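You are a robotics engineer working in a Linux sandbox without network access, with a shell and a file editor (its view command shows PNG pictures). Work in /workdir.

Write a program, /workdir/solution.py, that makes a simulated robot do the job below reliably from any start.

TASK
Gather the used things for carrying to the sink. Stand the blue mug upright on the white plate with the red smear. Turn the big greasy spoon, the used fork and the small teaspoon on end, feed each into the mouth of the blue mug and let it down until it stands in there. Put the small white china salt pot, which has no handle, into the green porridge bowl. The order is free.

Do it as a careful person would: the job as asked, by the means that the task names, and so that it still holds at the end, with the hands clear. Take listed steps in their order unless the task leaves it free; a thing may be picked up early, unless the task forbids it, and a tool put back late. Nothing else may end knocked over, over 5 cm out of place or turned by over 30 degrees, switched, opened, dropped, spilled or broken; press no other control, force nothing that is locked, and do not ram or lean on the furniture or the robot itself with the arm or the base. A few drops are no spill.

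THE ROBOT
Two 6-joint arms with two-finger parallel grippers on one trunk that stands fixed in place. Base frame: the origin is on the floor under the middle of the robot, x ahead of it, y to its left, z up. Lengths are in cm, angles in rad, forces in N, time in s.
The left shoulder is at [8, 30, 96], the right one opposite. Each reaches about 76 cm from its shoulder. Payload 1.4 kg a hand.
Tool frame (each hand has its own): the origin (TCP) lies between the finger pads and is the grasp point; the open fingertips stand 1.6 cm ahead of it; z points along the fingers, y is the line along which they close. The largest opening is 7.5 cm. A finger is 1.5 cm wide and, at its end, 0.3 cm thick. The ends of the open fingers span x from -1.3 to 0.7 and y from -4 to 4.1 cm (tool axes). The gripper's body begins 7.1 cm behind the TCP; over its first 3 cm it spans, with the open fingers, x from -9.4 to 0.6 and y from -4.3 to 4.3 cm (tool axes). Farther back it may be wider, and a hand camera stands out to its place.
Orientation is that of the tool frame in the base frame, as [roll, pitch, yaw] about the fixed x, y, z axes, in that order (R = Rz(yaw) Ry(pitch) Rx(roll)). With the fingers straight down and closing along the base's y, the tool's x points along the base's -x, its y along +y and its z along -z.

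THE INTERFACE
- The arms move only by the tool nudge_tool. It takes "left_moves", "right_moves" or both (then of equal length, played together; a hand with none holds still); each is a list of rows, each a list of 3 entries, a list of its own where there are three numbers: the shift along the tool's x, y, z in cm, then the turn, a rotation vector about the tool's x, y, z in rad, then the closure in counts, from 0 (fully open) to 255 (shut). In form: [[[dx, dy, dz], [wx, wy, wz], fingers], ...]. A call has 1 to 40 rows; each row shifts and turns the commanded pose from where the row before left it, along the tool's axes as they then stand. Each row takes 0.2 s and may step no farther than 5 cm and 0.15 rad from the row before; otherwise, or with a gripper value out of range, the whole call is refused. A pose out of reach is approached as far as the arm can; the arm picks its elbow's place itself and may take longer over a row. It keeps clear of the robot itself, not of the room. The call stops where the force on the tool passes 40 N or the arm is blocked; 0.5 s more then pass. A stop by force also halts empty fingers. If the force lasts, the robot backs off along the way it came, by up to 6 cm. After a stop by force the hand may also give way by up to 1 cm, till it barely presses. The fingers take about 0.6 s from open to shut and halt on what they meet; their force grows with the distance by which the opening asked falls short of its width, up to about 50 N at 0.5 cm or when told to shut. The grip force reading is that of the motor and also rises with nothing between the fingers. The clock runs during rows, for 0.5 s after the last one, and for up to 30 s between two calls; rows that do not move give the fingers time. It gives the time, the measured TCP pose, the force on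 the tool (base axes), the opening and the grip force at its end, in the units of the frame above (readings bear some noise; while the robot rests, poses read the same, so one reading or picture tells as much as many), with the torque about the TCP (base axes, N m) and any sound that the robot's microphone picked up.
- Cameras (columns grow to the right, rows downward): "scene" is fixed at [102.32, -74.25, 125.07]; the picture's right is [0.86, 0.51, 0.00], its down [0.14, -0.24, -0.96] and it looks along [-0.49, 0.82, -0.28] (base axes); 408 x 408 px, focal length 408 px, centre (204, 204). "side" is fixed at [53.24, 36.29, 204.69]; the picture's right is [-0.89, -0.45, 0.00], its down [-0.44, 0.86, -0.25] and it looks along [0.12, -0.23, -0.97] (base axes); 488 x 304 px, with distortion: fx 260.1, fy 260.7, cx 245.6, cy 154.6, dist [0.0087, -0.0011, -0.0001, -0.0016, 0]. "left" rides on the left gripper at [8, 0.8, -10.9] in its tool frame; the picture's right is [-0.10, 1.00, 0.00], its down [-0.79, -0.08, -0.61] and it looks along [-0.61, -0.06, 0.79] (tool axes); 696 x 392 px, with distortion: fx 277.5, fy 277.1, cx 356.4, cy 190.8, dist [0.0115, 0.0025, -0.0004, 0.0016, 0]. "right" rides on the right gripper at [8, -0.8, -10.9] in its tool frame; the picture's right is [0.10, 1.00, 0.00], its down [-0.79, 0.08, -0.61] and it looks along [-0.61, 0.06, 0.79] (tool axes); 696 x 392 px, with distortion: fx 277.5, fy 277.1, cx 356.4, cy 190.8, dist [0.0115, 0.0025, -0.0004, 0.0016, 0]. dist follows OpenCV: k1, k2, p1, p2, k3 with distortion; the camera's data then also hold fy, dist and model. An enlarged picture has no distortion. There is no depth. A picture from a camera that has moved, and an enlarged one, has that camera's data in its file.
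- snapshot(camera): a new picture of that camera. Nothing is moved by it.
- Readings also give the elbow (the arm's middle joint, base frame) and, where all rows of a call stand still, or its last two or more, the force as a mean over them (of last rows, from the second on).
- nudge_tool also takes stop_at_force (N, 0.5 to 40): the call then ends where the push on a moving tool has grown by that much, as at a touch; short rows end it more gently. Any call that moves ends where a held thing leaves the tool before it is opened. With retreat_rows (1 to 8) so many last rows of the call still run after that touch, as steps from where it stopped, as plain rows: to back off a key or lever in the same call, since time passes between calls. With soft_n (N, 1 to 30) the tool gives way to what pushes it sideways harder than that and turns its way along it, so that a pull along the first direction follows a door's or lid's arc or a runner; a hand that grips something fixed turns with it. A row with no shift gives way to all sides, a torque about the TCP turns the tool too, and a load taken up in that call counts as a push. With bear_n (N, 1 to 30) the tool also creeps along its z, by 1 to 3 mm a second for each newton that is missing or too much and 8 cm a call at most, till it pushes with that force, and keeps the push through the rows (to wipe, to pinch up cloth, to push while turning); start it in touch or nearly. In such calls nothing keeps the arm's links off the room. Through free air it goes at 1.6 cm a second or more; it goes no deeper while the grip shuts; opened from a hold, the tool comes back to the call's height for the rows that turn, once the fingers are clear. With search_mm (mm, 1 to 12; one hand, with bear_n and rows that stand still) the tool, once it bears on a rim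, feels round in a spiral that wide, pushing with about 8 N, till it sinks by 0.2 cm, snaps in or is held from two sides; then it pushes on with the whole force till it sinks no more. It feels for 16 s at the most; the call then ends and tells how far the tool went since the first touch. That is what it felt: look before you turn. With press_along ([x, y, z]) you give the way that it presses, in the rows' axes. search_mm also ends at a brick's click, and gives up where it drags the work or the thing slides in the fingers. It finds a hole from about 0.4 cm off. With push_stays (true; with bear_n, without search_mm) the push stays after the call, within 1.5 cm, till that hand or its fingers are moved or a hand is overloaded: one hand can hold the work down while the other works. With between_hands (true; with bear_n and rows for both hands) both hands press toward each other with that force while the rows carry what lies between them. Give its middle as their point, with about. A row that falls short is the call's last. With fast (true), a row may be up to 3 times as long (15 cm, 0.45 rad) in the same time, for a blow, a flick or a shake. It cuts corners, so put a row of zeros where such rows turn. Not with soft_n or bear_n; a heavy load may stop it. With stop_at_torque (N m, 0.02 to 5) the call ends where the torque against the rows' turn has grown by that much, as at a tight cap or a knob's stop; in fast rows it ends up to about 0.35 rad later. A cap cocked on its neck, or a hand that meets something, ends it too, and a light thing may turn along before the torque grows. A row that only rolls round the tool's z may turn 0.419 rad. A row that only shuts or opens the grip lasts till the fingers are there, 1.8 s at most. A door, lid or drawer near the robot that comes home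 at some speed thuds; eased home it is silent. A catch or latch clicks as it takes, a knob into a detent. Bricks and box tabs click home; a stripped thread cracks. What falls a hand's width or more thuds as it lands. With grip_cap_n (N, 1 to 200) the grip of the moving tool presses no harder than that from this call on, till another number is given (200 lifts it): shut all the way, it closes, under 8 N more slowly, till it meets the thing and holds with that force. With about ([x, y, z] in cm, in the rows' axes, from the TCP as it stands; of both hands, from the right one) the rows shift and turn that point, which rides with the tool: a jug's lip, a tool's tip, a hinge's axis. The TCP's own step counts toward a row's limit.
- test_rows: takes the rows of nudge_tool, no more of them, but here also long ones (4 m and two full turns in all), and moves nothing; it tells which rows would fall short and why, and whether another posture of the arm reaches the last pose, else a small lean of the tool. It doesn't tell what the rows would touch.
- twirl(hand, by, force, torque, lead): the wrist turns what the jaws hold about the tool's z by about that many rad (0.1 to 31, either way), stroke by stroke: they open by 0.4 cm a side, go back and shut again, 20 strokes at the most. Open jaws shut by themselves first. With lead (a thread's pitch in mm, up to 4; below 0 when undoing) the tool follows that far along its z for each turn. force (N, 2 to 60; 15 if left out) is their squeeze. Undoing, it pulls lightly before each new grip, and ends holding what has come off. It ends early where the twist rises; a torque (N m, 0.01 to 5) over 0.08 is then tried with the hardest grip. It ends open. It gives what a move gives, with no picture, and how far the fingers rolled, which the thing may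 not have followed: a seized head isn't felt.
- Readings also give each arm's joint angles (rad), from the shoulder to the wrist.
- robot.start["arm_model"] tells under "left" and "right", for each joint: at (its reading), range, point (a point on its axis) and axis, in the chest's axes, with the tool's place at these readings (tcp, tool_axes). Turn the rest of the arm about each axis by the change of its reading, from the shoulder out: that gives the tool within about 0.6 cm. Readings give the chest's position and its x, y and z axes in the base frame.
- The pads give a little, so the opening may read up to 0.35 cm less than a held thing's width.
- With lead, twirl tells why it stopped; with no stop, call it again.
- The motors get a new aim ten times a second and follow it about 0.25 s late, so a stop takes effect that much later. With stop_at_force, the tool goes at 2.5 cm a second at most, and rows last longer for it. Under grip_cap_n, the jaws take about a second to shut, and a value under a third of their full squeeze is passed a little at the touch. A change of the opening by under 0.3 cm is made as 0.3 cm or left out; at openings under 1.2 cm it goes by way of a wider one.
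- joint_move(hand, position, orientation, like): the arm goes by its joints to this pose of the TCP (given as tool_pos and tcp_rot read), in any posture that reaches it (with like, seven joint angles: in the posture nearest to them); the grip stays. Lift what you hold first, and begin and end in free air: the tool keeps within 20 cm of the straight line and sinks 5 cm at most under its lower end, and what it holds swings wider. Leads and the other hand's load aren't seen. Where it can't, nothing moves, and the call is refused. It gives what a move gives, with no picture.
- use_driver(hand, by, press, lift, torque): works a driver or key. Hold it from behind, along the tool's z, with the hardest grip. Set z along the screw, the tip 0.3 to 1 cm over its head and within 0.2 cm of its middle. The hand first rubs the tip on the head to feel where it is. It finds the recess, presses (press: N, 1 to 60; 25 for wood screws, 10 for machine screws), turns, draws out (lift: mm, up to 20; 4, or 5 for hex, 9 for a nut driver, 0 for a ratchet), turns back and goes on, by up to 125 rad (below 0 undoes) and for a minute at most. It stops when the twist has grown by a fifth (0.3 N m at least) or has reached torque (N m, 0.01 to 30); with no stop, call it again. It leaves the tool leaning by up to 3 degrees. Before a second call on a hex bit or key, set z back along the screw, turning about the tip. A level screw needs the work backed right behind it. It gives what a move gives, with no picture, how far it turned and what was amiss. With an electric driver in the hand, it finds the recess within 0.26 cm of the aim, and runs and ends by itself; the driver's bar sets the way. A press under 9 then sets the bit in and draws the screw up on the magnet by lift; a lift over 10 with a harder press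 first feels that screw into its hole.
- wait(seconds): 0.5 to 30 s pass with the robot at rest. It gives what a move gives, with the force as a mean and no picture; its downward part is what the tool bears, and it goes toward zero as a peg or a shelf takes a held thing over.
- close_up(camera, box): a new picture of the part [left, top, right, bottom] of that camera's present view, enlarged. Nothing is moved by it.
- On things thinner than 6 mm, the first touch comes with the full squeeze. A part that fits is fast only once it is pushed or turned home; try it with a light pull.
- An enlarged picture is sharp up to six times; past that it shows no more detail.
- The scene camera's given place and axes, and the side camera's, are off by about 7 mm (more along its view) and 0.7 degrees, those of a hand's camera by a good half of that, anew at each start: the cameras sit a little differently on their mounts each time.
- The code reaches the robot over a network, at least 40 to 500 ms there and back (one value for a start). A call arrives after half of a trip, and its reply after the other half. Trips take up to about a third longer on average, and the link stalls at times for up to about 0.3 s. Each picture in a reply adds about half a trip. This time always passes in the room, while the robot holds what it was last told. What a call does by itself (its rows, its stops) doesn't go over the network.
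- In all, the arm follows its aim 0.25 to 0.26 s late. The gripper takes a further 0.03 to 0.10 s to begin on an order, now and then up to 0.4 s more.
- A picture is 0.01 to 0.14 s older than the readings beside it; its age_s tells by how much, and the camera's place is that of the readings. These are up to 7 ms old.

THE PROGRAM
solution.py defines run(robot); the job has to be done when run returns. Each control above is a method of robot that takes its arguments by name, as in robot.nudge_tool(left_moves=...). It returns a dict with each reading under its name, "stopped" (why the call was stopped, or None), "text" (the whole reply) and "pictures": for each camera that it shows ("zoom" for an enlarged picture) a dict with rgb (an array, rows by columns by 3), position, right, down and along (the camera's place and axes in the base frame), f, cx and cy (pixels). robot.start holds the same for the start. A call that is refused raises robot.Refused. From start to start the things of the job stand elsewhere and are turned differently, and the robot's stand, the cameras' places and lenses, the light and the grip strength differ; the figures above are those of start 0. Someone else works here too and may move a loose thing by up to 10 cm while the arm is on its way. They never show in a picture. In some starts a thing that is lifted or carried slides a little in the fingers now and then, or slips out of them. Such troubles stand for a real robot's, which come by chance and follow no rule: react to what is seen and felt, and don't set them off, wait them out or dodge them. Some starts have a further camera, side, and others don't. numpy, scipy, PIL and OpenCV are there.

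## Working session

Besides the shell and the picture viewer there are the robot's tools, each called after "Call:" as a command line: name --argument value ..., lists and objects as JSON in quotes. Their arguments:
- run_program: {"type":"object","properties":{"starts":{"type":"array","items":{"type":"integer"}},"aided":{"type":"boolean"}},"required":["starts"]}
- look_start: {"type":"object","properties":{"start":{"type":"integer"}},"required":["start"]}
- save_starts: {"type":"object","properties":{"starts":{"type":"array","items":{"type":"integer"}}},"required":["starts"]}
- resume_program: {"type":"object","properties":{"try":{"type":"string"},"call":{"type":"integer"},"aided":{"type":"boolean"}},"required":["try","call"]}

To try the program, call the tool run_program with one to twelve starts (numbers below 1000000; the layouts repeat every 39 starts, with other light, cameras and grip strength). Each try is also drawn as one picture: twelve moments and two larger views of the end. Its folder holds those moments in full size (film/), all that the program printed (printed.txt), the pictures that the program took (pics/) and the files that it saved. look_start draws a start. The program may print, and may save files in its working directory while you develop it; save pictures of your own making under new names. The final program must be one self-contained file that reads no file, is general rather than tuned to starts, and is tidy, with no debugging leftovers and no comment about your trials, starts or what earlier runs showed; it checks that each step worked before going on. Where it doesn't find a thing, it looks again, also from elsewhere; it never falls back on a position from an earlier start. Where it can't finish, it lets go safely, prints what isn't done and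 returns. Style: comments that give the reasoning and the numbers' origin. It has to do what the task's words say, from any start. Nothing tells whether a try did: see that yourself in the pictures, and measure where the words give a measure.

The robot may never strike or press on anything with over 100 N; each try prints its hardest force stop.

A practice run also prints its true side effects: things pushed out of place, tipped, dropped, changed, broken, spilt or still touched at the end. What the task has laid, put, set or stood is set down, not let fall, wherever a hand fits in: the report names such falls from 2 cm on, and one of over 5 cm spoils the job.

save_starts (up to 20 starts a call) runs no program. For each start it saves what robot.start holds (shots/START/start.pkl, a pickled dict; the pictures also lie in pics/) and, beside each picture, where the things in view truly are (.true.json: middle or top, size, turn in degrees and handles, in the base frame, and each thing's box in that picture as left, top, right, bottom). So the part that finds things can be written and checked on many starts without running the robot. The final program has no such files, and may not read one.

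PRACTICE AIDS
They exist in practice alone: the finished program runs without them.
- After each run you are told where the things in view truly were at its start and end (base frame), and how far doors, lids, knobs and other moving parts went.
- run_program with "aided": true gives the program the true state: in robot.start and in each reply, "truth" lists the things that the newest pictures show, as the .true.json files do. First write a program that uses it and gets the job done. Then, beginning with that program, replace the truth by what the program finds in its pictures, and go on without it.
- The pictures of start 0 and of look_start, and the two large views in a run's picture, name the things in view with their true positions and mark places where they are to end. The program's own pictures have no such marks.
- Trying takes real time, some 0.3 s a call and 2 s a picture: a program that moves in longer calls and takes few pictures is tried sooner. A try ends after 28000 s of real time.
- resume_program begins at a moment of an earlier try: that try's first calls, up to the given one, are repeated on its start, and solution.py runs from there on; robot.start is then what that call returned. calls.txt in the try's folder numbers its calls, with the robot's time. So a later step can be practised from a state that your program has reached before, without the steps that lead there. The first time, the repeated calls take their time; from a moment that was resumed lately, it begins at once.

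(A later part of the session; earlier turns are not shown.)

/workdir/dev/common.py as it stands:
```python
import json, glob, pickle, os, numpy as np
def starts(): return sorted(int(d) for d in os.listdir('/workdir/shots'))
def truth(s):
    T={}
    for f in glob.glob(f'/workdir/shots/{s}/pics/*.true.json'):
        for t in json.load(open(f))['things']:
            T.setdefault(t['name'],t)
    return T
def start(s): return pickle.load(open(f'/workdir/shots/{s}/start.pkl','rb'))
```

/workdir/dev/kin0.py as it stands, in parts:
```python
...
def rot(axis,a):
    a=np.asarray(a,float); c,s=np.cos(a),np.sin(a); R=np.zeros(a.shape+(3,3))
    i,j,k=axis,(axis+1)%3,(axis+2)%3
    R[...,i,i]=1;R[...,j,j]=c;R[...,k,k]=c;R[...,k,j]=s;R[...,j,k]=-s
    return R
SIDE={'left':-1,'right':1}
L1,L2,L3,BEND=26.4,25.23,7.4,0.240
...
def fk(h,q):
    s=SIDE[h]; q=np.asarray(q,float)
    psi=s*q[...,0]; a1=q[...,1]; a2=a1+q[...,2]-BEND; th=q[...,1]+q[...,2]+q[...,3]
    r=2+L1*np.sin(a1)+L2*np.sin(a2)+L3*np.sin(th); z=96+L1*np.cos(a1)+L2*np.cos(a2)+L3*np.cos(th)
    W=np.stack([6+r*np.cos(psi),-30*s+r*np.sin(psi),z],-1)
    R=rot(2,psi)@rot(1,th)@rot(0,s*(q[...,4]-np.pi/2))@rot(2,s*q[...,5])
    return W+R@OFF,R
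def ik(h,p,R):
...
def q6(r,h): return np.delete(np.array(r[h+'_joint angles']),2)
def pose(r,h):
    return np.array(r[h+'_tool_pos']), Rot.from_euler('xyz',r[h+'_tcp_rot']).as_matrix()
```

Call:
run_program --starts '[1,13]'

```text
start 1: the program ran to its end; ended at 239 s after 120 calls; force stops 0; side effects: none; picture: runs/004_start1/film.png
truly, at the start (base frame, cm): used mug middle [66.6, -37.6, 94.7], turned -136.0 degrees; used side plate middle [54.3, -6.9, 91.0], turned 0.0 degrees; greasy spoon middle [57.0, -21.3, 90.9], turned -4.0 degrees; mug dirty top [67.9, -36.3, 90.7], turned -136.0 degrees; teaspoon middle [52.0, -31.4, 90.7], turned -145.0 degrees; used fork middle [51.9, 11.7, 91.1], turned -172.0 degrees; china salt pot middle [51.3, 27.0, 93.7], turned 9.0 degrees; porridge bowl middle [72.4, 31.9, 93.4], turned 55.0 degrees; top drawer middle [62.5, -46.6, 77.4], slid to 0.0 (shut 0.0, open 42.0); kitchen scale tare button middle [69.7, 47.1, 91.9], slid to -0.0 (shut 0.0, open 0.2)
truly, at the end (base frame, cm): used mug middle [66.6, -37.6, 94.7], turned -136.0 degrees; used side plate middle [54.3, -6.9, 91.0], turned 0.0 degrees; greasy spoon middle [57.0, -21.3, 90.9], turned -4.0 degrees; mug dirty top [67.9, -36.3, 90.7], turned -136.0 degrees; teaspoon middle [52.0, -31.4, 90.7], turned -145.0 degrees; used fork middle [51.9, 11.7, 91.1], turned -172.0 degrees; china salt pot middle [51.3, 27.0, 93.7], turned 9.0 degrees; porridge bowl middle [72.4, 31.9, 93.4], turned 55.0 degrees
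truly, parts that move: top drawer slides from 0 (shut) to 420 (open) mm: 0 at the start, 0 to 0 on the way, 0 at the end; kitchen scale tare button slides from 0 (shut) to 2 (open) mm: -0 at the start, -0 to -0 on the way, -0 at the end; blender speed dial turns from 0 (shut) to 120 (open) degrees: 0 at the start, 0 to 0 on the way, 0 at the end; dial turns from 0 (shut) to 355 (open) degrees: 0 at the start, 0 to 0 on the way, 0 at the end; kettle switch turns from 0 (shut) to 14 (open) degrees: 0 at the start, 0 to 0 on the way, 0 at the end
   0.27 -0.27] qerr [ 0.4 -0.4  0.7  0.1  0.1  0.1] [-2.7, -0.3, -1.2]
right [ 41. -24. 111.] err [-0.17 -0.16  0.07] qerr [-0.3 -0.5  0.3  0.  -0.2  0.3] [-2.9, -2.1, -2.8]
right [ 47.  -6. 106.] err [-0.04 -0.45  0.21] qerr [-0.3 -1.1  1.3 -0.6  0.4 -0.6] [-4.9, -3.7, -4.3]
right [ 50. -25. 107.] err [ 0.33 -0.18 -0.63] qerr [-0.2  0.6  0.6 -0.8  0.1  0.1] [2.0, 0.1, -0.3]
right [ 44. -17. 108.] err [ 0.11  0.05 -0.11] qerr [-0.2  0.7 -0.9  1.  -0.5  0.4] [2.7, 0.7, 1.7]
right [ 56. -26. 107.] err [-0.15 -0.06  0.21] qerr [ 0.1 -0.6  0.6 -0.4  0.4  0.1] [-5.8, 1.8, -3.3]
right [ 43. -30. 110.] err [ 0.03  0.25 -0.08] qerr [ 0.3  0.4 -0.3  0.4 -0.3 -0.2] [3.7, -0.9, 3.9]
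right [ 56. -27. 109.] err [-0.19 -0.09  0.16] qerr [-0.2 -0.5  0.2  0.1 -0.4  0.2] [-1.0, -1.5, -0.1]
right [ 51. -21. 107.] err [ 0.19 -0.12 -0.15] qerr [-0.2  0.7 -0.6  0.4  0.2  0.2] [3.2, 2.3, 0.0]
right [ 50. -10. 109.] err [-0.04 -0.25  0.34] qerr [-0.1 -0.5  0.2 -0.   0.5 -0.1] [-3.3, -3.6, -4.4]
right [ 39. -10. 107.] err [ 0.12  0.05 -0.26] qerr [ 0.1  0.7 -0.4  0.2  0.1 -0.4] [2.0, 1.0, 1.0]
right [ 50. -27. 109.] err [-0.33  0.17 -0.06] qerr [ 0.2 -0.3  0.1  0.7 -0.5  0.4] [-3.7, -0.4, -2.8]
right [ 41. -41. 115.] err [ 0.1  -0.07  0.11] qerr [ 0.1  0.7 -1.   0.8  0.3  0.5] [2.5, 1.8, 2.8]
right [ 37. -45. 111.] err [0.01 0.11 0.19] qerr [ 0.3 -0.1 -0.3  0.2  0.5 -0. ] [-3.3, 1.7, -3.3]
right [ 53. -29. 108.] err [-0.36  0.12  0.16] qerr [ 0.1 -0.8  0.5  0.1 -0.2  0.5] [-3.5, -1.4, -2.8]
right [ 41.   2. 118.] err [ 0.33  0.01 -0.64] qerr [-0.1  1.  -0.4  0.4  0.2 -0.2] [0.3, 0.8, -1.7]
right [ 48. -29. 108.] err [ 0.22 -0.1  -0.3 ] qerr [ 0.1  0.6 -0.3 -0.1  0.6 -0.2] [3.8, -1.3, 2.6]
right [ 53. -43. 111.] err [-0.04 -0.1   0.01] qerr [-0.3 -0.2  0.3 -0.3 -0.4  0. ] [0.6, -0.3, 0.8]
right [ 38. -34. 115.] err [ 0.26 -0.14  0.07] qerr [ 0.1  0.7 -1.   0.1  0.5 -0.4] [1.7, 0.4, 2.0]
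right [ 46. -24. 108.] err [-0.34 -0.06  0.11] qerr [-0.  -0.5  0.3  0.4 -0.2  0.5] [-4.4, -1.3, -2.5]
right [ 45. -41. 112.] err [ 0.16  0.17 -0.22] qerr [ 0.1  0.2  0.1 -0.2 -0.5  0.3] [2.3, 0.6, 1.2]
right [ 43. -30. 118.] err [ 0.05  0.05 -0.28] qerr [ 0.1  0.5 -0.4  0.6  0.1 -0.2] [2.2, -0.4, 1.2]
right [ 49.  -2. 107.] err [-0.19 -0.2   0.41] qerr [-0.1 -0.2 -0.7  0.9 -0.2  0.4] [-4.3, -2.5, -2.8]
right [ 42. -20. 116.] err [0.28 0.08 0.03] qerr [-0.3  0.8 -1.2  0.8 -0.6 -0.2] [1.8, 1.1, 1.6]
right [ 21. -49. 111.] err [ 0.07 -0.14  0.04] qerr [ 0.2  0.3 -0.3 -0.1  0.2 -0.3] [1.3, -0.9, 1.1]

start 13: the program ran to its end; ended at 246 s after 120 calls; force stops 0; side effects: none; picture: runs/004_start13/film.png
truly, at the start (base frame, cm): used mug middle [68.9, -19.6, 94.7], turned -135.0 degrees; used side plate middle [57.0, 0.0, 91.0], turned -90.0 degrees; greasy spoon middle [45.2, -27.2, 90.9], turned 85.0 degrees; mug dirty top [70.2, -18.3, 90.7], turned -135.0 degrees; teaspoon middle [55.8, -37.3, 90.7], turned 114.0 degrees; used fork middle [48.0, 18.5, 91.1], turned -179.0 degrees; china salt pot middle [46.1, 26.2, 93.7], turned -67.0 degrees; porridge bowl middle [67.8, 38.7, 93.4], turned 171.0 degrees; top drawer middle [62.5, -41.6, 77.4], slid to 0.0 (shut 0.0, open 42.0); second drawer middle [62.4, -41.6, 60.9], slid to 0.0 (shut 0.0, open 42.0)
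truly, at the end (base frame, cm): used mug middle [68.9, -19.6, 94.7], turned -135.0 degrees; used side plate middle [57.0, 0.0, 91.0], turned -90.0 degrees; greasy spoon middle [45.2, -27.2, 90.9], turned 85.0 degrees; mug dirty top [70.2, -18.3, 90.7], turned -135.0 degrees; teaspoon middle [55.8, -37.3, 90.7], turned 114.0 degrees; used fork middle [48.0, 18.5, 91.1], turned -179.0 degrees; china salt pot middle [46.1, 26.2, 93.7], turned -67.0 degrees; porridge bowl middle [67.8, 38.7, 93.4], turned 171.0 degrees
truly, parts that move: top drawer slides from 0 (shut) to 420 (open) mm: 0 at the start, 0 to 0 on the way, 0 at the end; second drawer slides from 0 (shut) to 420 (open) mm: 0 at the start, 0 to 0 on the way, 0 at the end; dial turns from 0 (shut) to 355 (open) degrees: 0 at the start, 0 to 0 on the way, 0 at the end; blender speed dial turns from 0 (shut) to 120 (open) degrees: 0 at the start, 0 to 0 on the way, 0 at the end; kitchen scale tare button slides from 0 (shut) to 2 (open) mm: -0 at the start, -0 to -0 on the way, -0 at the end; kettle switch turns from 0 (shut) to 14 (open) degrees: 0 at the start, 0 to 0 on the way, 0 at the end
 [-0.04  0.14 -0.05] qerr [-0.1 -0.5  0.9 -0.7 -0.5 -0.3] [-4.0, -0.1, -2.8]
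right [ 48. -36. 107.] err [-0.15  0.16  0.48] qerr [ 0.3 -0.3 -0.6  0.7  0.2  0.5] [1.2, 0.7, 1.9]
right [ 43. -36. 111.] err [-0.04 -0.04 -0.22] qerr [-0.2  0.3 -0.   0.3 -0.2 -0.4] [1.9, 0.0, 2.1]
right [ 34. -22. 119.] err [ 0.03  0.05 -0.2 ] qerr [-0.1 -0.2  0.6 -0.5 -0.3  0.3] [-0.9, -1.7, -3.4]
right [ 44. -37. 114.] err [-0.22  0.19  0.22] qerr [ 0.3 -0.5 -0.   0.3  0.4 -0. ] [-0.7, 1.2, 0.2]
right [ 46. -23. 113.] err [-0.28 -0.21 -0.21] qerr [-0.3 -0.4  0.6  0.5  0.2  0.4] [-1.4, -1.1, 0.2]
right [ 38. -27. 116.] err [0.19 0.1  0.26] qerr [-0.1  0.1  0.  -0.9 -0.8 -0.2] [2.0, 0.0, 2.3]
right [ 41. -32. 109.] err [-0.21 -0.08 -0.05] qerr [-0.4 -0.8  1.  -0.5 -0.6  0.4] [-2.7, -0.8, -2.8]
right [ 36. -17. 108.] err [-0.11 -0.27 -0.07] qerr [-0.4 -0.2  0.1  0.4  0.1 -0.4] [-0.2, -0.1, 0.5]
right [ 52.  -9. 111.] err [-0.44 -0.16  0.07] qerr [-0.1 -1.   1.   0.  -0.3  0.4] [-0.3, -1.4, -0.3]
right [ 53.  -8. 108.] err [-0.35 -0.25  0.28] qerr [-0.  -0.8  0.4  0.6 -0.2 -0.2] [-2.1, -1.7, -0.4]
right [ 41. -20. 119.] err [ 0.01  0.08 -0.4 ] qerr [ 0.2 -0.1  0.9 -0.5  0.3 -0.2] [0.4, 1.6, -1.4]
right [ 46. -32. 115.] err [-0.31  0.3   0.11] qerr [ 0.2 -0.6  0.4  0.1 -0.7  0.5] [-0.4, 0.6, 0.1]
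right [ 50. -41. 107.] err [-0.07 -0.06 -0.43] qerr [-0.1 -0.1  0.9 -0.5 -0.1  0.1] [0.2, 0.9, 0.0]
right [ 41. -13. 115.] err [ 0.31 -0.39 -0.62] qerr [-0.5  0.2  0.9 -0.5  0.2 -0.6] [0.3, -0.1, -1.9]
right [ 45. -26. 108.] err [ 0.   -0.23  0.38] qerr [-0.3  0.1 -1.1  0.9  0.3 -0.3] [0.4, 0.3, 0.8]
right [ 43. -13. 111.] err [ 0.09 -0.21 -0.05] qerr [-0.4  0.2 -0.2  0.2  0.  -0.3] [6.6, -2.5, 3.1]
right [ 50. -25. 112.] err [-0.12 -0.05  0.27] qerr [-0.1 -0.4 -0.   0.1 -0.4  0.3] [-2.2, -0.5, -1.4]
right [ 43. -40. 110.] err [ 0.5   0.12 -0.25] qerr [ 0.1  0.6 -0.3 -0.5 -0.6 -0.3] [2.9, 0.0, 1.3]
right [ 48. -13. 106.] err [-0.07 -0.08  0.24] qerr [-0.2 -0.5  0.  -0.  -0.6  0.2] [-1.4, -2.1, -0.4]
right [ 39. -31. 118.] err [0.17 0.27 0.03] qerr [ 0.  -0.1 -0.  -0.9 -0.8  0. ] [0.3, 2.0, 1.8]
right [ 52. -46. 108.] err [-0.24  0.09  0.8 ] qerr [ 0.1 -1.  -0.1  0.1  0.2 -0.1] [1.0, 0.5, 2.5]
right [ 39.  -9. 116.] err [ 0.3  -0.22 -0.36] qerr [-0.4  0.5  0.1 -0.1  0.3 -0.6] [4.1, 0.2, 4.0]
right [ 47.  -7. 106.] err [-0.19 -0.05  0.42] qerr [ 0.1 -0.7  0.2  0.   0.2 -0.3] [0.5, 0.1, 2.6]
right [ 21. -49. 111.] err [ 0.2  -0.25 -0.16] qerr [-0.3  0.5  0.1 -0.6 -0.6 -0.2] [3.7, -0.1, 2.4]
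```

```bash
cd /workdir/dev; cat > reg0.py <<'E'
import numpy as np, cv2, pickle, sys
from kin0 import *
from scipy.optimize import least_squares
class Cam:
    def __init__(s,d):
        s.img=d['rgb']; s.p=np.array(d['position'],float); R=np.stack([d['right'],d['down'],d['along']],1); U,_,V=np.linalg.svd(R); s.R=U@V
        s.K=np.array([[d['f'],0,d['cx']-.5],[0,d.get('fy',d['f']),d['cy']-.5],[0,0,1]])
        if 'dist' in d: s.img=cv2.undistort(s.img,s.K,np.array(d['dist'],float))
    def proj(s,X,p=None,R=None):
        Y=(X-(s.p if p is None else p))@(s.R if R is None else R); return Y[...,:2]/Y[...,2:]*[s.K[0,0],s.K[1,1]]+s.K[:2,2],Y[...,2]
X0,Y0,S,NX,NY=20,-80,4,320,640
G=np.stack(np.meshgrid(X0+np.arange(NX)/S,Y0+np.arange(NY)/S,indexing='ij'),-1); G=np.dstack([G,np.full(G.shape[:2],90.)])
def ortho(c,mask=None):
    uv,z=c.proj(G); uv=uv.astype(np.float32); H,W=c.img.shape[:2]
    ok=(z>1)&(uv[...,0]>0)&(uv[...,0]<W-1)&(uv[...,1]>0)&(uv[...,1]<H-1)
    if mask is not None: ok&=cv2.remap(mask,uv[...,0],uv[...,1],0)>0
    return cv2.remap(c.img,uv[...,0],uv[...,1],1),ok
def mosaic(cs):
    M=np.zeros((NX,NY,3),np.uint8);O=np.zeros((NX,NY),bool)
    for c in cs:
        o,ok=ortho(c); M[ok]=o[ok]; O|=ok
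    return M,O
def feat(im):
    g=np.sqrt(im.astype(np.float32).mean(2)); b=cv2.GaussianBlur(g,(0,0),1.0)-cv2.GaussianBlur(g,(0,0),4); return b/np.sqrt(cv2.GaussianBlur(b*b,(0,0),6)+0.02)
HM=np.full((392,696),255,np.uint8); cv2.fillPoly(HM,[np.array([[120,392],[120,290],[270,135],[300,140],[295,280],[420,280],[415,140],[445,135],[590,290],[590,392]])],0)
def register(c,F,O,rads=(18,5,3)):
    for rad in rads:
        o,ok=ortho(c,HM); ok&=np.linalg.norm(G-c.p,axis=-1)<2.6*(c.p[2]-90); f=feat(o); w=10
        good=cv2.erode((ok&O).astype(np.uint8),np.ones((2*w+1,2*w+1)))
        A=[];B=[]
        for i in range(w+rad,NX-w-rad,8):
            for j in range(w+rad,NY-w-rad,8):
                if not good[i,j]: continue
                m=cv2.matchTemplate(F[i-w-rad:i+w+rad+1,j-w-rad:j+w+rad+1],f[i-w:i+w+1,j-w:j+w+1],cv2.TM_CCOEFF_NORMED)
                a,b=np.unravel_index(m.argmax(),m.shape)
                if m[a,b]<0.6 or min(a,b)==0 or max(a,b)==2*rad: continue
                da=0.5*(m[a-1,b]-m[a+1,b])/(m[a-1,b]+m[a+1,b]-2*m[a,b]); db=0.5*(m[a,b-1]-m[a,b+1])/(m[a,b-1]+m[a,b+1]-2*m[a,b])
                A.append(G[i,j]); B.append(G[i,j]+np.array([a+da-rad,b+db-rad,0])/S)
        if len(A)<12: return 0,9
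        A,B=np.array(A),np.array(B)
        Hh,inl=cv2.findHomography(A[:,:2],B[:,:2],cv2.RANSAC,0.3); inl=inl[:,0]>0
        rays=(A[inl]-c.p)@c.R; B=B[inl]
        def res(x):
            d=rays@(Rot.from_rotvec(x[3:]).as_matrix()@c.R).T; p=c.p+x[:3]
            return (p+d*((90-p[2])/d[:,2:])-B)[:,:2].ravel()
        r=least_squares(res,np.zeros(6),loss='soft_l1',f_scale=0.1)
        c.p=c.p+r.x[:3]; c.R=Rot.from_rotvec(r.x[3:]).as_matrix()@c.R
    return inl.sum(),np.sqrt(np.mean(r.fun**2))
if __name__=='__main__':
    log=pickle.load(open(sys.argv[1]+'/log.pkl','rb'))
    M,O=mosaic([Cam(d) for c,r,d in log if c=='side']); M2,O2=mosaic([Cam(d) for c,r,d in log if c=='scene'])
    cv2.imwrite('m1.png',np.hstack([M,M2])[:,:,::-1]); F=feat(M); out=[]
    for h,r,d in log:
        if r is None: continue
        c=Cam(d); p0,R0=c.p.copy(),c.R.copy(); n,e=register(c,F,O)
        P,Q=pose(r,h); dR=c.R@R0.T; tcp=c.p+dR@(P-p0)
        print(h[0],n,'%.2f'%e,'dcam',np.round(c.p-p0,1),'dtcp',np.round(tcp-P,1),'rot',np.round(np.degrees(Rot.from_matrix(dR).as_rotvec()),1),'dq',np.round(np.degrees(ik(h,tcp,dR@Q)[0]-q6(r,h)),1))
        if n>40: out.append(dict(h=h,q=q6(r,h),P=P,Q=Q,p0=p0,R0=R0,p=c.p,R=c.R,qcmd=r['qcmd'],qfrom=r['qfrom'],n=n))
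    pickle.dump(out,open(sys.argv[1]+'/cal.pkl','wb'))
E
time python3 reg0.py ../runs/004_start1 | awk 'NR%2==0'
```

```text
l 0 9.00 dcam [ 6.2 -9.3  0.9] dtcp [ 5.3 -8.8 -0.8] rot [ 6.2  5.5 -1.7] dq [ 15.2  25.1 -29.9  10.6  10.5   9.7]
l 100 0.08 dcam [-0.6 -1.3  0.2] dtcp [-0.6 -1.8  0.5] rot [-1.  -1.6 -1.9] dq [ 3.2 -0.3 -0.2 -0.6  0.9  1.2]
l 79 0.04 dcam [0.  0.4 0.2] dtcp [ 0.3 -0.2  1.1] rot [-0.5 -4.4 -2.7] dq [-1.3 -2.7  1.5 -3.1 -3.6 -2.2]
l 22 0.08 dcam [5.2 3.  2.3] dtcp [4.5 1.4 1.3] rot [-8.1  4.3 -1.3] dq [ -8.8  13.1 -16.1   6.6 -12.6  -4.6]
l 36 0.15 dcam [ 1.2 -1.5  0.2] dtcp [ 0.9 -1.9  0.5] rot [-0.3 -1.7 -3.2] dq [ 2.   1.4 -1.8 -1.4 -0.3 -1.1]
l 69 0.09 dcam [-0.8 -0.9  0.8] dtcp [-0.4 -1.1  1. ] rot [-0.4 -4.4 -2.4] dq [ 1.3 -3.8  5.6 -6.1  0.2 -1.7]
l 91 0.11 dcam [-2.1 -0.1  0.6] dtcp [-0.7 -0.6  1.4] rot [-1.3 -6.9 -2.2] dq [ 0.4 -5.   7.  -8.2 -1.9 -1.2]
l 109 0.05 dcam [-0.5 -0.6  1. ] dtcp [ 0.3 -1.2  0.9] rot [-2.9 -4.  -2.4] dq [ 0.4 -3.3  4.3 -6.  -2.4 -1.2]
l 159 0.06 dcam [-0.5  0.5 -0. ] dtcp [0.5 0.  0.9] rot [-0.8 -5.9 -2.5] dq [-1.2 -2.9  3.2 -5.  -4.1 -2.3]
l 180 0.06 dcam [-0.8 -0.3  0.6] dtcp [ 0.1 -1.1  1.3] rot [-2.3 -5.  -2.8] dq [ 0.5 -3.5  4.4 -6.  -2.4 -1.2]
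l 54 0.08 dcam [-0.2 -0.4  0.8] dtcp [ 0.1 -1.2  1.5] rot [-1.8 -3.2 -3. ] dq [ 1.   0.  -1.6 -1.4 -1.8 -1.1]
l 340 0.08 dcam [-0.4 -0.5  1.2] dtcp [-0.3 -0.7  1.5] rot [-1.4 -4.2 -2.4] dq [ 0.4 -3.   3.1 -4.1 -1.3 -1.5]
r 183 0.06 dcam [-0.5  0.4 -0.2] dtcp [ 0.1 -0.3  0.5] rot [ 2.3 -2.8 -4.4] dq [-0.6 -1.1  0.6 -1.4  1.   4.1]
r 226 0.04 dcam [0.4 0.2 0.1] dtcp [ 0.3 -0.6  0.3] rot [ 0.9 -1.6 -4.7] dq [-0.8 -1.9  2.7 -2.6  1.   3.9]
r 169 0.06 dcam [-0.9 -0.6  0.2] dtcp [-0.  -0.6  0.4] rot [ 1.1 -0.3 -4.2] dq [-0.2 -1.4  1.5 -2.1  1.1  4.2]
r 103 0.06 dcam [-1.1 -0.6 -0.1] dtcp [-0.2 -0.6  0.6] rot [ 2.5 -4.  -3.7] dq [-0.4 -1.2  1.2 -2.   0.8  4.2]
r 119 0.06 dcam [-1.  -0.5 -0. ] dtcp [ 0.  -0.3  0.5] rot [ 2.8 -2.5 -4.2] dq [ 0.  -0.9  1.1 -2.   1.4  4.5]
r 203 0.05 dcam [-0.8  0.  -0.2] dtcp [-0.1 -0.3  0.5] rot [ 2.6 -3.3 -3.7] dq [-0.3 -1.1  0.8 -1.8  0.8  4. ]
r 119 0.06 dcam [-0.   0.2  0. ] dtcp [-0.1 -0.6  0.5] rot [ 0.5 -2.3 -4.4] dq [-1.2 -1.1  0.7 -1.6  0.5  3.5]
r 209 0.06 dcam [0.5 0.1 0.5] dtcp [ 0.4 -0.3  0.5] rot [ 2.4 -0.3 -4.3] dq [ 0.1 -2.2  3.2 -2.7  1.6  4.5]
r 205 0.06 dcam [-1.  -0.3 -0. ] dtcp [-0.2 -0.8  0.4] rot [ 1.2 -2.3 -4.6] dq [-0.9 -1.4  1.9 -2.5  0.5  4. ]
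r 93 0.10 dcam [-0.8  0.1 -1.2] dtcp [-0.3 -0.6 -0.3] rot [ 1.8 -3.9 -4.1] dq [-0.8 -5.1  8.4 -6.7  1.   3.3]
r 148 0.07 dcam [ 0.3 -0.5  0.6] dtcp [-0.  -0.8  0.5] rot [ 1.6 -1.1 -4.1] dq [-1.1 -1.5  1.4 -1.5  0.5  3.6]
r 177 0.06 dcam [-1.  -0.5 -0.2] dtcp [-0.2 -0.3  0.6] rot [ 3.8 -3.  -3.4] dq [ 0.  -0.7  0.  -1.3  1.2  4.4]
real	0m12.105s
user	0m11.463s
sys	0m0.948s
```

View /workdir/dev/m1.png

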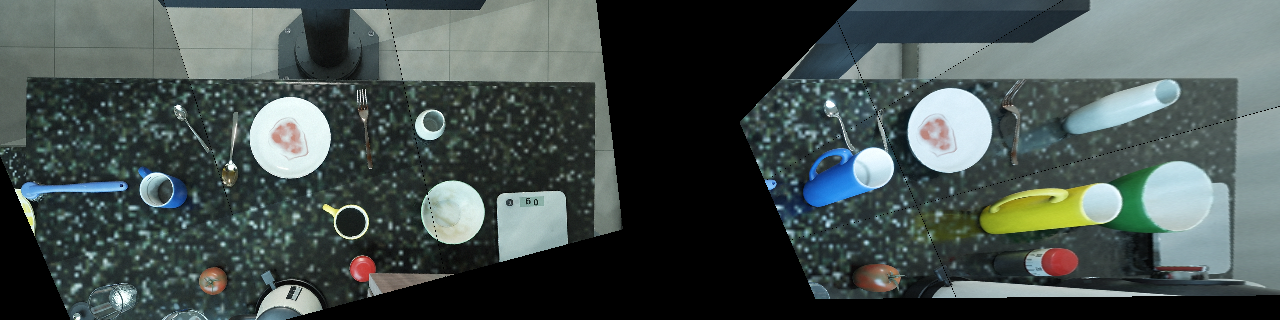

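```bash
cd /workdir/dev; python3 reg0.py ../runs/004_start13 >/dev/null; cat > fit0.py <<'E'
import pickle,sys
from kin0 import *
from scipy.optimize import least_squares
np.set_printoptions(suppress=True,linewidth=200,precision=2)
for run in sys.argv[1:]:
  D=pickle.load(open(run+'/cal.pkl','rb'))
  for h in SIDE:
    d=[e for e in D if e['h']==h and e['n']>80]; g=lambda k:np.array([e[k] for e in d])
    q,P,Q,p0,R0,p,R=map(g,'q P Q p0 R0 p R'.split()); q=ik(h,P,Q)[0]
    mp=np.einsum('nji,nj->ni',Q,p0-P).mean(0); mR=Q[0].T@R0[0]
    sg=np.sign(g('qcmd')-g('qfrom'))
    print(run,h,len(d),'tool-frame rot err mean/std',np.degrees(Rot.from_matrix(Q.transpose(0,2,1)@R@R0.transpose(0,2,1)@Q).as_rotvec()).mean(0),np.degrees(Rot.from_matrix(Q.transpose(0,2,1)@R@R0.transpose(0,2,1)@Q).as_rotvec()).std(0))
    def grav(q):
        a1=q[:,1];a2=a1+q[:,2]-BEND;th=q[:,1]+q[:,2]+q[:,3]; t4=np.sin(th); t3=np.sin(a2)*1.0+0.3*t4; t2=np.sin(a1)*1.0+0.6*t3
        t5=-np.cos(th)*np.sin(q[:,4]-np.pi/2)
        return np.stack([0*t2,t2,t3,t4,t5,0*t2],1)
    for name,use in [('mount',[0]),('joint',[1]),('mount+joint',[0,1]),('m+j+grav',[0,1,2]),('m+j+backlash',[0,1,3]),('all',[0,1,2,3])]:
        def res(x,full=False):
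            x=x.reshape(5,6)*np.array([i in use for i in range(4)]+[1])[:,None]
            Pp,Qp=fk(h,q+np.radians(x[1]+x[2]*grav(q)+x[3]*sg)); E=Rot.from_rotvec(np.radians(x[0,3:])).as_matrix()
            pp=Pp+Qp@(E@mp+x[0,:3]); Rp=Qp@E@mR
            Wm=Rot.from_rotvec(np.radians(x[4,3:])).as_matrix(); pp=(pp-[50,0,90])@Wm.T+[50,0,90]+x[4,:3]; Rp=Wm@Rp
            dr=np.degrees(Rot.from_matrix(R@Rp.transpose(0,2,1)).as_rotvec()); 
            dt=p+R@mR.T@(-mp)-(pp+Rp@mR.T@(-mp))
            if full: return dt,dr,x
            return np.r_[(dt/0.15).ravel(),(dr/0.4).ravel(),(x/np.array([[.5]*3+[3]*3,[2]*6,[2]*6,[1]*6,[1,1,.2,.3,.3,.5]])).ravel()]
        r=least_squares(res,np.zeros(30),loss='soft_l1'); dt,dr,x=res(r.x,True)
        print('  %-13s'%name,'tcp',np.median(abs(dt),0)*1.5,'rot',np.median(abs(dr),0)*1.5)
        if name in('all','mount+joint'): print('      ',*[x[i] for i in use+[4]])
E
python3 fit0.py ../runs/004_start1 ../runs/004_start13
```

```text
../runs/004_start1 left 11 tool-frame rot err mean/std [2.97 0.59 2.24] [3.88 2.01 1.5 ]
  mount         tcp [0.31 0.52 0.32] rot [1.16 1.17 0.4 ]
  joint         tcp [0.15 0.1  0.07] rot [0.46 0.47 0.31]
  mount+joint   tcp [0.06 0.14 0.03] rot [0.27 0.16 0.14]
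       [ 0.13 -0.11 -0.14  0.71  0.49  1.17] [-0.09  0.92 -1.35 -3.83 -2.51 -0.36] [-1.29  0.13  0.04  0.13 -0.42  0.08]
  m+j+grav      tcp [0.08 0.15 0.03] rot [0.24 0.14 0.15]
  m+j+backlash  tcp [0.09 0.12 0.04] rot [0.2  0.19 0.12]
  all           tcp [0.09 0.13 0.04] rot [0.21 0.16 0.11]
       [ 0.15 -0.11 -0.15  0.72  0.5   1.2 ] [-0.09  0.96 -1.06 -4.06 -2.46 -0.37] [-0.   -0.   -0.27  0.24  0.11 -0.  ] [-0.02 -0.    0.01 -0.03  0.04 -0.16] [-1.36  0.15  0.03  0.13 -0.34  0.08]
../runs/004_start1 right 24 tool-frame rot err mean/std [ 0.68 -0.4   4.74] [1.47 1.48 0.57]
  mount         tcp [0.11 0.2  0.22] rot [0.73 0.21 0.23]
  joint         tcp [0.2  0.19 0.16] rot [0.21 0.09 0.23]
  mount+joint   tcp [0.04 0.06 0.1 ] rot [0.14 0.12 0.15]
       [-0.09 -0.    0.01  0.07 -0.12  3.09] [-0.37 -0.08 -0.09 -1.53  0.9   1.09] [-0.49 -0.17  0.03  0.02 -0.17 -0.05]
  m+j+grav      tcp [0.04 0.07 0.09] rot [0.13 0.1  0.17]
  m+j+backlash  tcp [0.03 0.07 0.08] rot [0.1  0.13 0.1 ]
  all           tcp [0.04 0.06 0.08] rot [0.08 0.11 0.11]
       [-0.1   0.    0.03  0.08 -0.06  3.12] [-0.29 -0.26 -0.24 -1.53  0.99  1.1 ] [ 0.    0.3   0.1   0.1  -0.38 -0.  ] [-0.1  -0.04 -0.01 -0.01 -0.05 -0.  ] [-0.49 -0.18  0.12  0.07 -0.26 -0.04]
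../runs/004_start13 left 19 tool-frame rot err mean/std [ 0.17 -0.06  0.41] [0.6  1.09 0.45]
  mount         tcp [0.18 0.16 0.23] rot [0.25 0.41 0.34]
  joint         tcp [0.18 0.15 0.22] rot [0.45 0.3  0.27]
  mount+joint   tcp [0.14 0.14 0.16] rot [0.19 0.31 0.26]
       [-0.03 -0.07 -0.25 -0.18 -0.34  0.39] [ 0.21  0.12  0.02 -0.4  -1.04 -0.08] [-0.52 -0.48 -0.17 -0.14 -0.12  0.14]
  m+j+grav      tcp [0.15 0.14 0.15] rot [0.17 0.21 0.26]
  m+j+backlash  tcp [0.11 0.1  0.15] rot [0.22 0.33 0.11]
  all           tcp [0.12 0.1  0.16] rot [0.1  0.22 0.11]
       [-0.03 -0.06 -0.24 -0.17 -0.3   0.32] [ 0.27 -0.67  1.01 -0.7  -1.02 -0.07] [ 0.    0.68 -0.46  0.08 -0.36  0.  ] [-0.15  0.   -0.07 -0.01 -0.04 -0.17] [-0.45 -0.44 -0.05 -0.08 -0.16  0.12]
../runs/004_start13 right 20 tool-frame rot err mean/std [ 0.55 -0.74 -0.77] [2.5  1.38 0.98]
  mount         tcp [0.21 0.2  0.28] rot [1.14 0.35 0.17]
  joint         tcp [0.16 0.1  0.1 ] rot [0.42 0.22 0.33]
  mount+joint   tcp [0.1  0.07 0.09] rot [0.16 0.11 0.16]
       [ 0.24 -0.03 -0.83 -0.27 -0.26 -0.44] [-0.13  0.41 -0.38 -2.8   0.83 -0.23] [-1.95 -0.71  0.04 -0.18 -0.23 -0.01]
  m+j+grav      tcp [0.07 0.08 0.06] rot [0.16 0.13 0.16]
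  m+j+backlash  tcp [0.08 0.08 0.11] rot [0.16 0.12 0.13]
  all           tcp [0.06 0.09 0.05] rot [0.19 0.13 0.13]
       [ 0.22 -0.05 -0.76 -0.23 -0.25 -0.43] [-0.13  0.24 -1.51 -2.48  0.86 -0.25] [ 0.    0.32  0.95 -0.4  -0.05 -0.  ] [-0.07 -0.01 -0.03 -0.01 -0.04 -0.06] [-1.98 -0.71  0.13 -0.16 -0.3  -0.01]
```

```bash
cd /workdir/dev; python3 -c "
from common import *
print({(n,t.get('tilt'),tuple(t['foot_top_z'])) for s in starts() for n,t in truth(s).items() if 'tilt' in t})"
cat > exp3.py <<'E'
import pickle,time
def rows_of(ps,Rs,g):
    return [[(Rs[i].T@(ps[i+1]-ps[i])).tolist(),Rot.from_matrix(Rs[i].T@Rs[i+1]).as_rotvec().tolist(),g] for i in range(len(ps)-1)]
def run(robot):
    log=[]; r=robot.start
    cmd={h:pose(r,h) for h in SIDE}
    def goq(h,q1,g=0):
        q0=ik(h,*cmd[h])[0]
        for n in range(2,200):
            ps,Rs=fk(h,np.linspace(q0,q1,n))
            if np.linalg.norm(np.diff(ps,axis=0),axis=1).max()<4 and Rot.from_matrix(Rs[:-1].transpose(0,2,1)@Rs[1:]).magnitude().max()<0.14: break
        rw=rows_of(ps,Rs,g)+[[[0,0,0],[0,0,0],g]]*4
        for i in range(0,len(rw),40): r=robot.nudge_tool(**{h+'_moves':rw[i:i+40]})
        cmd[h]=(ps[-1],Rs[-1]); P,Q=pose(r,h)
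        bad=[l for l in r['text'].split('\n') if 'reach' in l or 'clear' in l]
        if bad or r['stopped']: print('BAD',bad,r['stopped']); cmd[h]=(P,Q)
        return r
    def zoom(c,X,rad,tag,r=None):
        d=robot.start['pictures'][c]; v=np.array(X)-d['position']; z=v@d['along']; u=d['cx']+d['f']*(v@d['right'])/z; w=d['cy']+d['f']*(v@d['down'])/z; k=rad*d['f']/z
        H,W=d['rgb'].shape[:2]
        try: log.append((tag,r,robot.close_up(camera=c,box=[int(max(0,u-k)),int(max(0,w-k)),int(min(W,u+k)),int(min(H,w+k))])['pictures']['zoom']))
        except robot.Refused as e: print(tag,e)
    T={t['name']:t for t in r['truth']} if isinstance(r['truth'],list) else r['truth']
    for n in ['used mug','used side plate','greasy spoon','used fork','teaspoon','china salt pot','porridge bowl']:
        for c in('scene','side'): zoom(c,T[n]['centre'],T[n]['size'][0]*0.5+2,n+'_'+c)
    h='right' if r['pictures']['scene']['position'][1]<0 else 'left'
    p,R=cmd[h]; goq(h,ik(h,p+[0,0,max(0,102-p[2])],R)[0])
    d=robot.start['pictures']['scene']
    P=np.array([52,-22*SIDE[h],108.]); v=P+[0,0,8]-d['position']; a=np.arctan2(v[1],v[0])-np.pi/2*SIDE[h]
    for k,(roll,g) in enumerate([(0,0),(1.5,0),(1.5,255),(-1.5,150)]):
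        R=rot(2,a)@rot(1,-0.5)@np.diag([-1.,1,-1])@rot(2,roll); q,m=ik(h,P,R); print(m)
        if m>0:
            r=goq(h,q,g); zoom('scene',P+R@[-2,0,-9],15,'grip%d'%k,r); zoom('scene',P+R@[-2,0,-3],7,'gripz%d'%k,r); zoom('side',P+R@[-2,0,-9],15,'grips%d'%k,r); print(r[h+'_finger_gap'],r[h+'_grip_force'])
    pickle.dump((T,log),open('log.pkl','wb'))
E
cat kin0.py exp3.py > ../solution.py
```

```text
{('dish brush', 0, (90.0, 93.9)), ('kitchen timer', 0, (90.0, 93.4)), ('kitchen scale', 0, (90.0, 91.8)), ('used mug', 0, (90.0, 99.5)), ('teaspoon', 0, (90.0, 91.4)), ('greasy spoon', 0, (90.0, 91.8)), ('side plate', 0, (50.8, 52.8)), ('mug of coffee', 0, (90.0, 99.5)), ('used fork', 0, (90.0, 92.2)), ('porridge bowl', 0, (90.0, 96.8)), ('used side plate', 0, (90.0, 92.0)), ('china salt pot', 0, (90.0, 97.4))}
```

Call:
run_program --starts '[1,24]' --aided true

```text
start 1: the program ran to its end; ended at 29 s after 27 calls; force stops 0; side effects: none; picture: runs/005_start1/film.png
truly, at the start (base frame, cm): used mug middle [66.6, -37.6, 94.7], turned -136.0 degrees; used side plate middle [54.3, -6.9, 91.0], turned 0.0 degrees; greasy spoon middle [57.0, -21.3, 90.9], turned -4.0 degrees; mug dirty top [67.9, -36.3, 90.7], turned -136.0 degrees; teaspoon middle [52.0, -31.4, 90.7], turned -145.0 degrees; used fork middle [51.9, 11.7, 91.1], turned -172.0 degrees; china salt pot middle [51.3, 27.0, 93.7], turned 9.0 degrees; porridge bowl middle [72.4, 31.9, 93.4], turned 55.0 degrees; top drawer middle [62.5, -46.6, 77.4], slid to 0.0 (shut 0.0, open 42.0); kitchen scale tare button middle [69.7, 47.1, 91.9], slid to -0.0 (shut 0.0, open 0.2)
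truly, at the end (base frame, cm): used mug middle [66.6, -37.6, 94.7], turned -136.0 degrees; used side plate middle [54.3, -6.9, 91.0], turned 0.0 degrees; greasy spoon middle [57.0, -21.3, 90.9], turned -4.0 degrees; mug dirty top [67.9, -36.3, 90.7], turned -136.0 degrees; teaspoon middle [52.0, -31.4, 90.7], turned -145.0 degrees; used fork middle [51.9, 11.7, 91.1], turned -172.0 degrees; china salt pot middle [51.3, 27.0, 93.7], turned 9.0 degrees; porridge bowl middle [72.4, 31.9, 93.4], turned 55.0 degrees; mug of coffee middle [74.0, 6.5, 94.7], turned -120.0 degrees; top drawer middle [62.5, -46.6, 77.4], slid to 0.0 (shut 0.0, open 42.0); kettle switch middle [88.3, -11.7, 93.8], turned to 0.0 degrees (shut 0.0, open 14.0); tomato middle [89.4, -25.2, 92.6]; kitchen scale tare button middle [69.7, 47.1, 91.9], slid to -0.0 (shut 0.0, open 0.2)
truly, parts that move: top drawer slides from 0 (shut) to 420 (open) mm: 0 at the start, 0 to 0 on the way, 0 at the end; kitchen scale tare button slides from 0 (shut) to 2 (open) mm: -0 at the start, -0 to -0 on the way, -0 at the end; kettle switch turns from 0 (shut) to 14 (open) degrees: 0 at the start, 0 to 0 on the way, 0 at the end
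-0.026045567482203325
0.19853137414368094
7.49 0.1
0.19853137414368094
0.0 36.9
0.26700381734992495
3.08 0.0

start 24: the program ran to its end; ended at 19 s after 31 calls; force stops 0; side effects: none; picture: runs/005_start24/film.png
truly, at the start (base frame, cm): used mug middle [68.1, -19.1, 94.7], turned -1.0 degrees; used side plate middle [57.0, 0.0, 91.0], turned -90.0 degrees; greasy spoon middle [45.6, -26.1, 90.9], turned -106.0 degrees; mug dirty top [66.3, -19.1, 90.7], turned -1.0 degrees; teaspoon middle [57.0, -29.1, 90.7], turned -69.0 degrees; used fork middle [54.3, 19.5, 91.1], turned -90.0 degrees; china salt pot middle [42.7, 17.5, 93.7], turned -17.0 degrees; porridge bowl middle [66.8, 30.8, 93.4], turned 88.0 degrees; top drawer middle [62.5, -41.6, 77.4], slid to 0.0 (shut 0.0, open 42.0); second drawer middle [62.4, -41.6, 60.9], slid to 0.0 (shut 0.0, open 42.0)
truly, at the end (base frame, cm): used mug middle [68.1, -19.1, 94.7], turned -1.0 degrees; used side plate middle [57.0, 0.0, 91.0], turned -90.0 degrees; greasy spoon middle [45.6, -26.1, 90.9], turned -106.0 degrees; mug dirty top [66.3, -19.1, 90.7], turned -1.0 degrees; teaspoon middle [57.0, -29.1, 90.7], turned -69.0 degrees; used fork middle [54.3, 19.5, 91.1], turned -90.0 degrees; china salt pot middle [42.7, 17.5, 93.7], turned -17.0 degrees; porridge bowl middle [66.8, 30.8, 93.4], turned 88.0 degrees; mug of coffee middle [74.0, 11.5, 94.7], turned -120.0 degrees; top drawer middle [62.5, -41.6, 77.4], slid to 0.0 (shut 0.0, open 42.0); dial middle [86.0, 16.0, 94.8], turned to 0.0 degrees (shut 0.0, open 355.0); kitchen timer middle [86.0, 16.0, 91.7], turned -90.0 degrees; blender speed dial middle [88.7, 32.0, 98.5], turned to 0.0 degrees (shut 0.0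, open 120.0); second drawer middle [62.4, -41.6, 60.9], slid to 0.0 (shut 0.0, open 42.0)
truly, parts that move: top drawer slides from 0 (shut) to 420 (open) mm: 0 at the start, 0 to 0 on the way, 0 at the end; second drawer slides from 0 (shut) to 420 (open) mm: 0 at the start, 0 to 0 on the way, 0 at the end; dial turns from 0 (shut) to 355 (open) degrees: 0 at the start, 0 to 0 on the way, 0 at the end; blender speed dial turns from 0 (shut) to 120 (open) degrees: 0 at the start, 0 to 0 on the way, 0 at the end
0.0822687517839149
7.5 0.0
0.3575444168106219
7.5 0.0
0.3575444168106219
0.0 44.0
0.3138563873170934
3.11 0.1
```

```bash
cd /workdir/dev; cat > rect.py <<'E'
from reg0 import *
def rect(c,O,ex,ey,xr,yr,s,gamma=0.7):
    u=np.arange(xr[0],xr[1],1/s); v=np.arange(yr[1],yr[0],-1/s); U,V=np.meshgrid(u,v)
    uv,_=c.proj(O+U[...,None]*ex+V[...,None]*ey); im=cv2.remap(c.img,uv[...,0].astype('f4'),uv[...,1].astype('f4'),cv2.INTER_CUBIC)[:,:,::-1]
    im=(255*(im/255.)**gamma).astype(np.uint8).copy()
    for x in range(int(xr[0])+1,int(xr[1])):
        for y in range(int(yr[0])+1,int(yr[1])):
            cv2.circle(im,(int((x-xr[0])*s),int((yr[1]-y)*s)),2 if x%5==0 and y%5==0 else 1,(0,0,255) if x%5==0 or y%5==0 else (0,255,255),-1)
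    cv2.circle(im,(int(-xr[0]*s),int(yr[1]*s)),5,(0,255,0),1)
    return im
E
python3 -c "
from rect import *
T,log=pickle.load(open('../runs/005_start24/log.pkl','rb')); L={t:(r,Cam(d)) for t,r,d in log}
ims=[]
for k,ax in (('grip0',0),('grip1',1),('grip2',1)):
    r,c=L[k]; P,Q=pose(r,'left'); print(Q.T@(c.p-P))
    ims.append(rect(c,P,Q[:,ax],-Q[:,2],(-14,13),(-5,26),20,0.55))
cv2.imwrite('m1.png',np.hstack(ims))
"
```

```text
[-16.81765009  60.64758776 -29.50863339]
[ 59.23677223  21.09301816 -30.38100064]
[ 59.56945571  20.67212713 -30.04618123]
```

View /workdir/dev/m1.png

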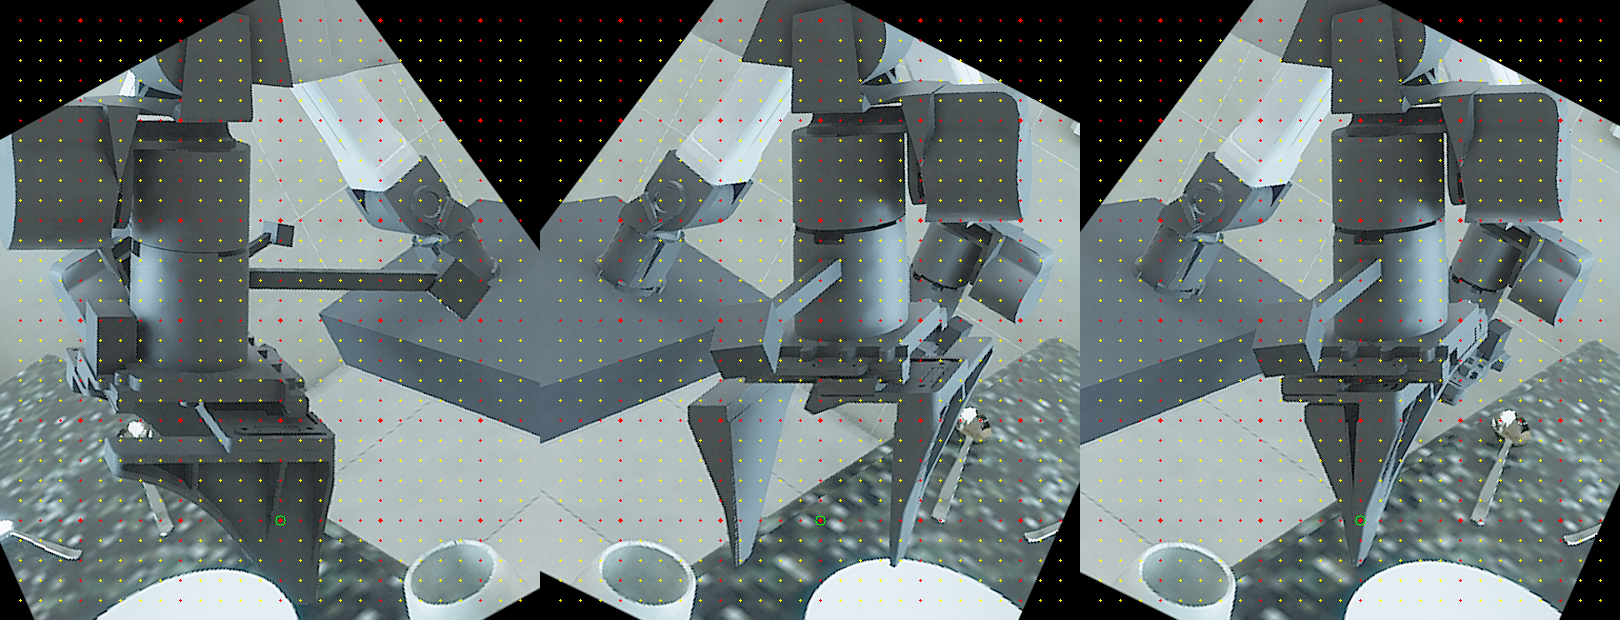

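```bash
cd /workdir/dev; python3 -c "
from rect import *
T,log=pickle.load(open('../runs/005_start24/log.pkl','rb')); L={t:(r,Cam(d)) for t,r,d in log}
T1,log=pickle.load(open('../runs/005_start1/log.pkl','rb')); L1={t:(r,Cam(d)) for t,r,d in log}
r,c=L['grip0']; P,Q=pose(r,'left'); ims=[rect(c,P+4.3*Q[:,1],Q[:,0],-Q[:,2],(-11,4),(-3,9),34,0.45)]
def side(T,L,n,xr,yr,s,off=0):
    c=L[n+'_scene'][1]; O=np.array(T[n]['centre']); O[2]=90; a=np.radians(T[n]['yaw']); O[:2]-=off*np.array([np.cos(a),np.sin(a)]); v=O-c.p; print(n,np.degrees(np.arctan2(-v[2],np.hypot(*v[:2]))),np.linalg.norm(v)); ex=np.cross(v,[0,0,1]); ex/=np.linalg.norm(ex)
    return rect(c,O,ex,np.array([0,0,1.]),xr,yr,s,0.9)
ims+=[side(T1,L1,'china salt pot',(-6,6),(-2,10),34),side(T1,L1,'porridge bowl',(-9,9),(-2,10),34)]
a=np.hstack(ims)
ims=[side(T1,L1,'used mug',(-9,6),(-3,13),30,1.9),side(T,L,'china salt pot',(-6,6),(-4,12),30),side(T1,L1,'used side plate',(-12,12),(-8,8),30)]
cv2.imwrite('m1.png',np.vstack([a,np.hstack(ims)]))
"
```

```text
china salt pot 19.487465047002576 124.28034317622398
porridge bowl 19.50842192034442 124.15202656420877
used mug 38.5228752941133 66.56743711799783
china salt pot 37.260706922897256 85.78846134533478
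used side plate 26.140661053532565 94.10400469693094
```

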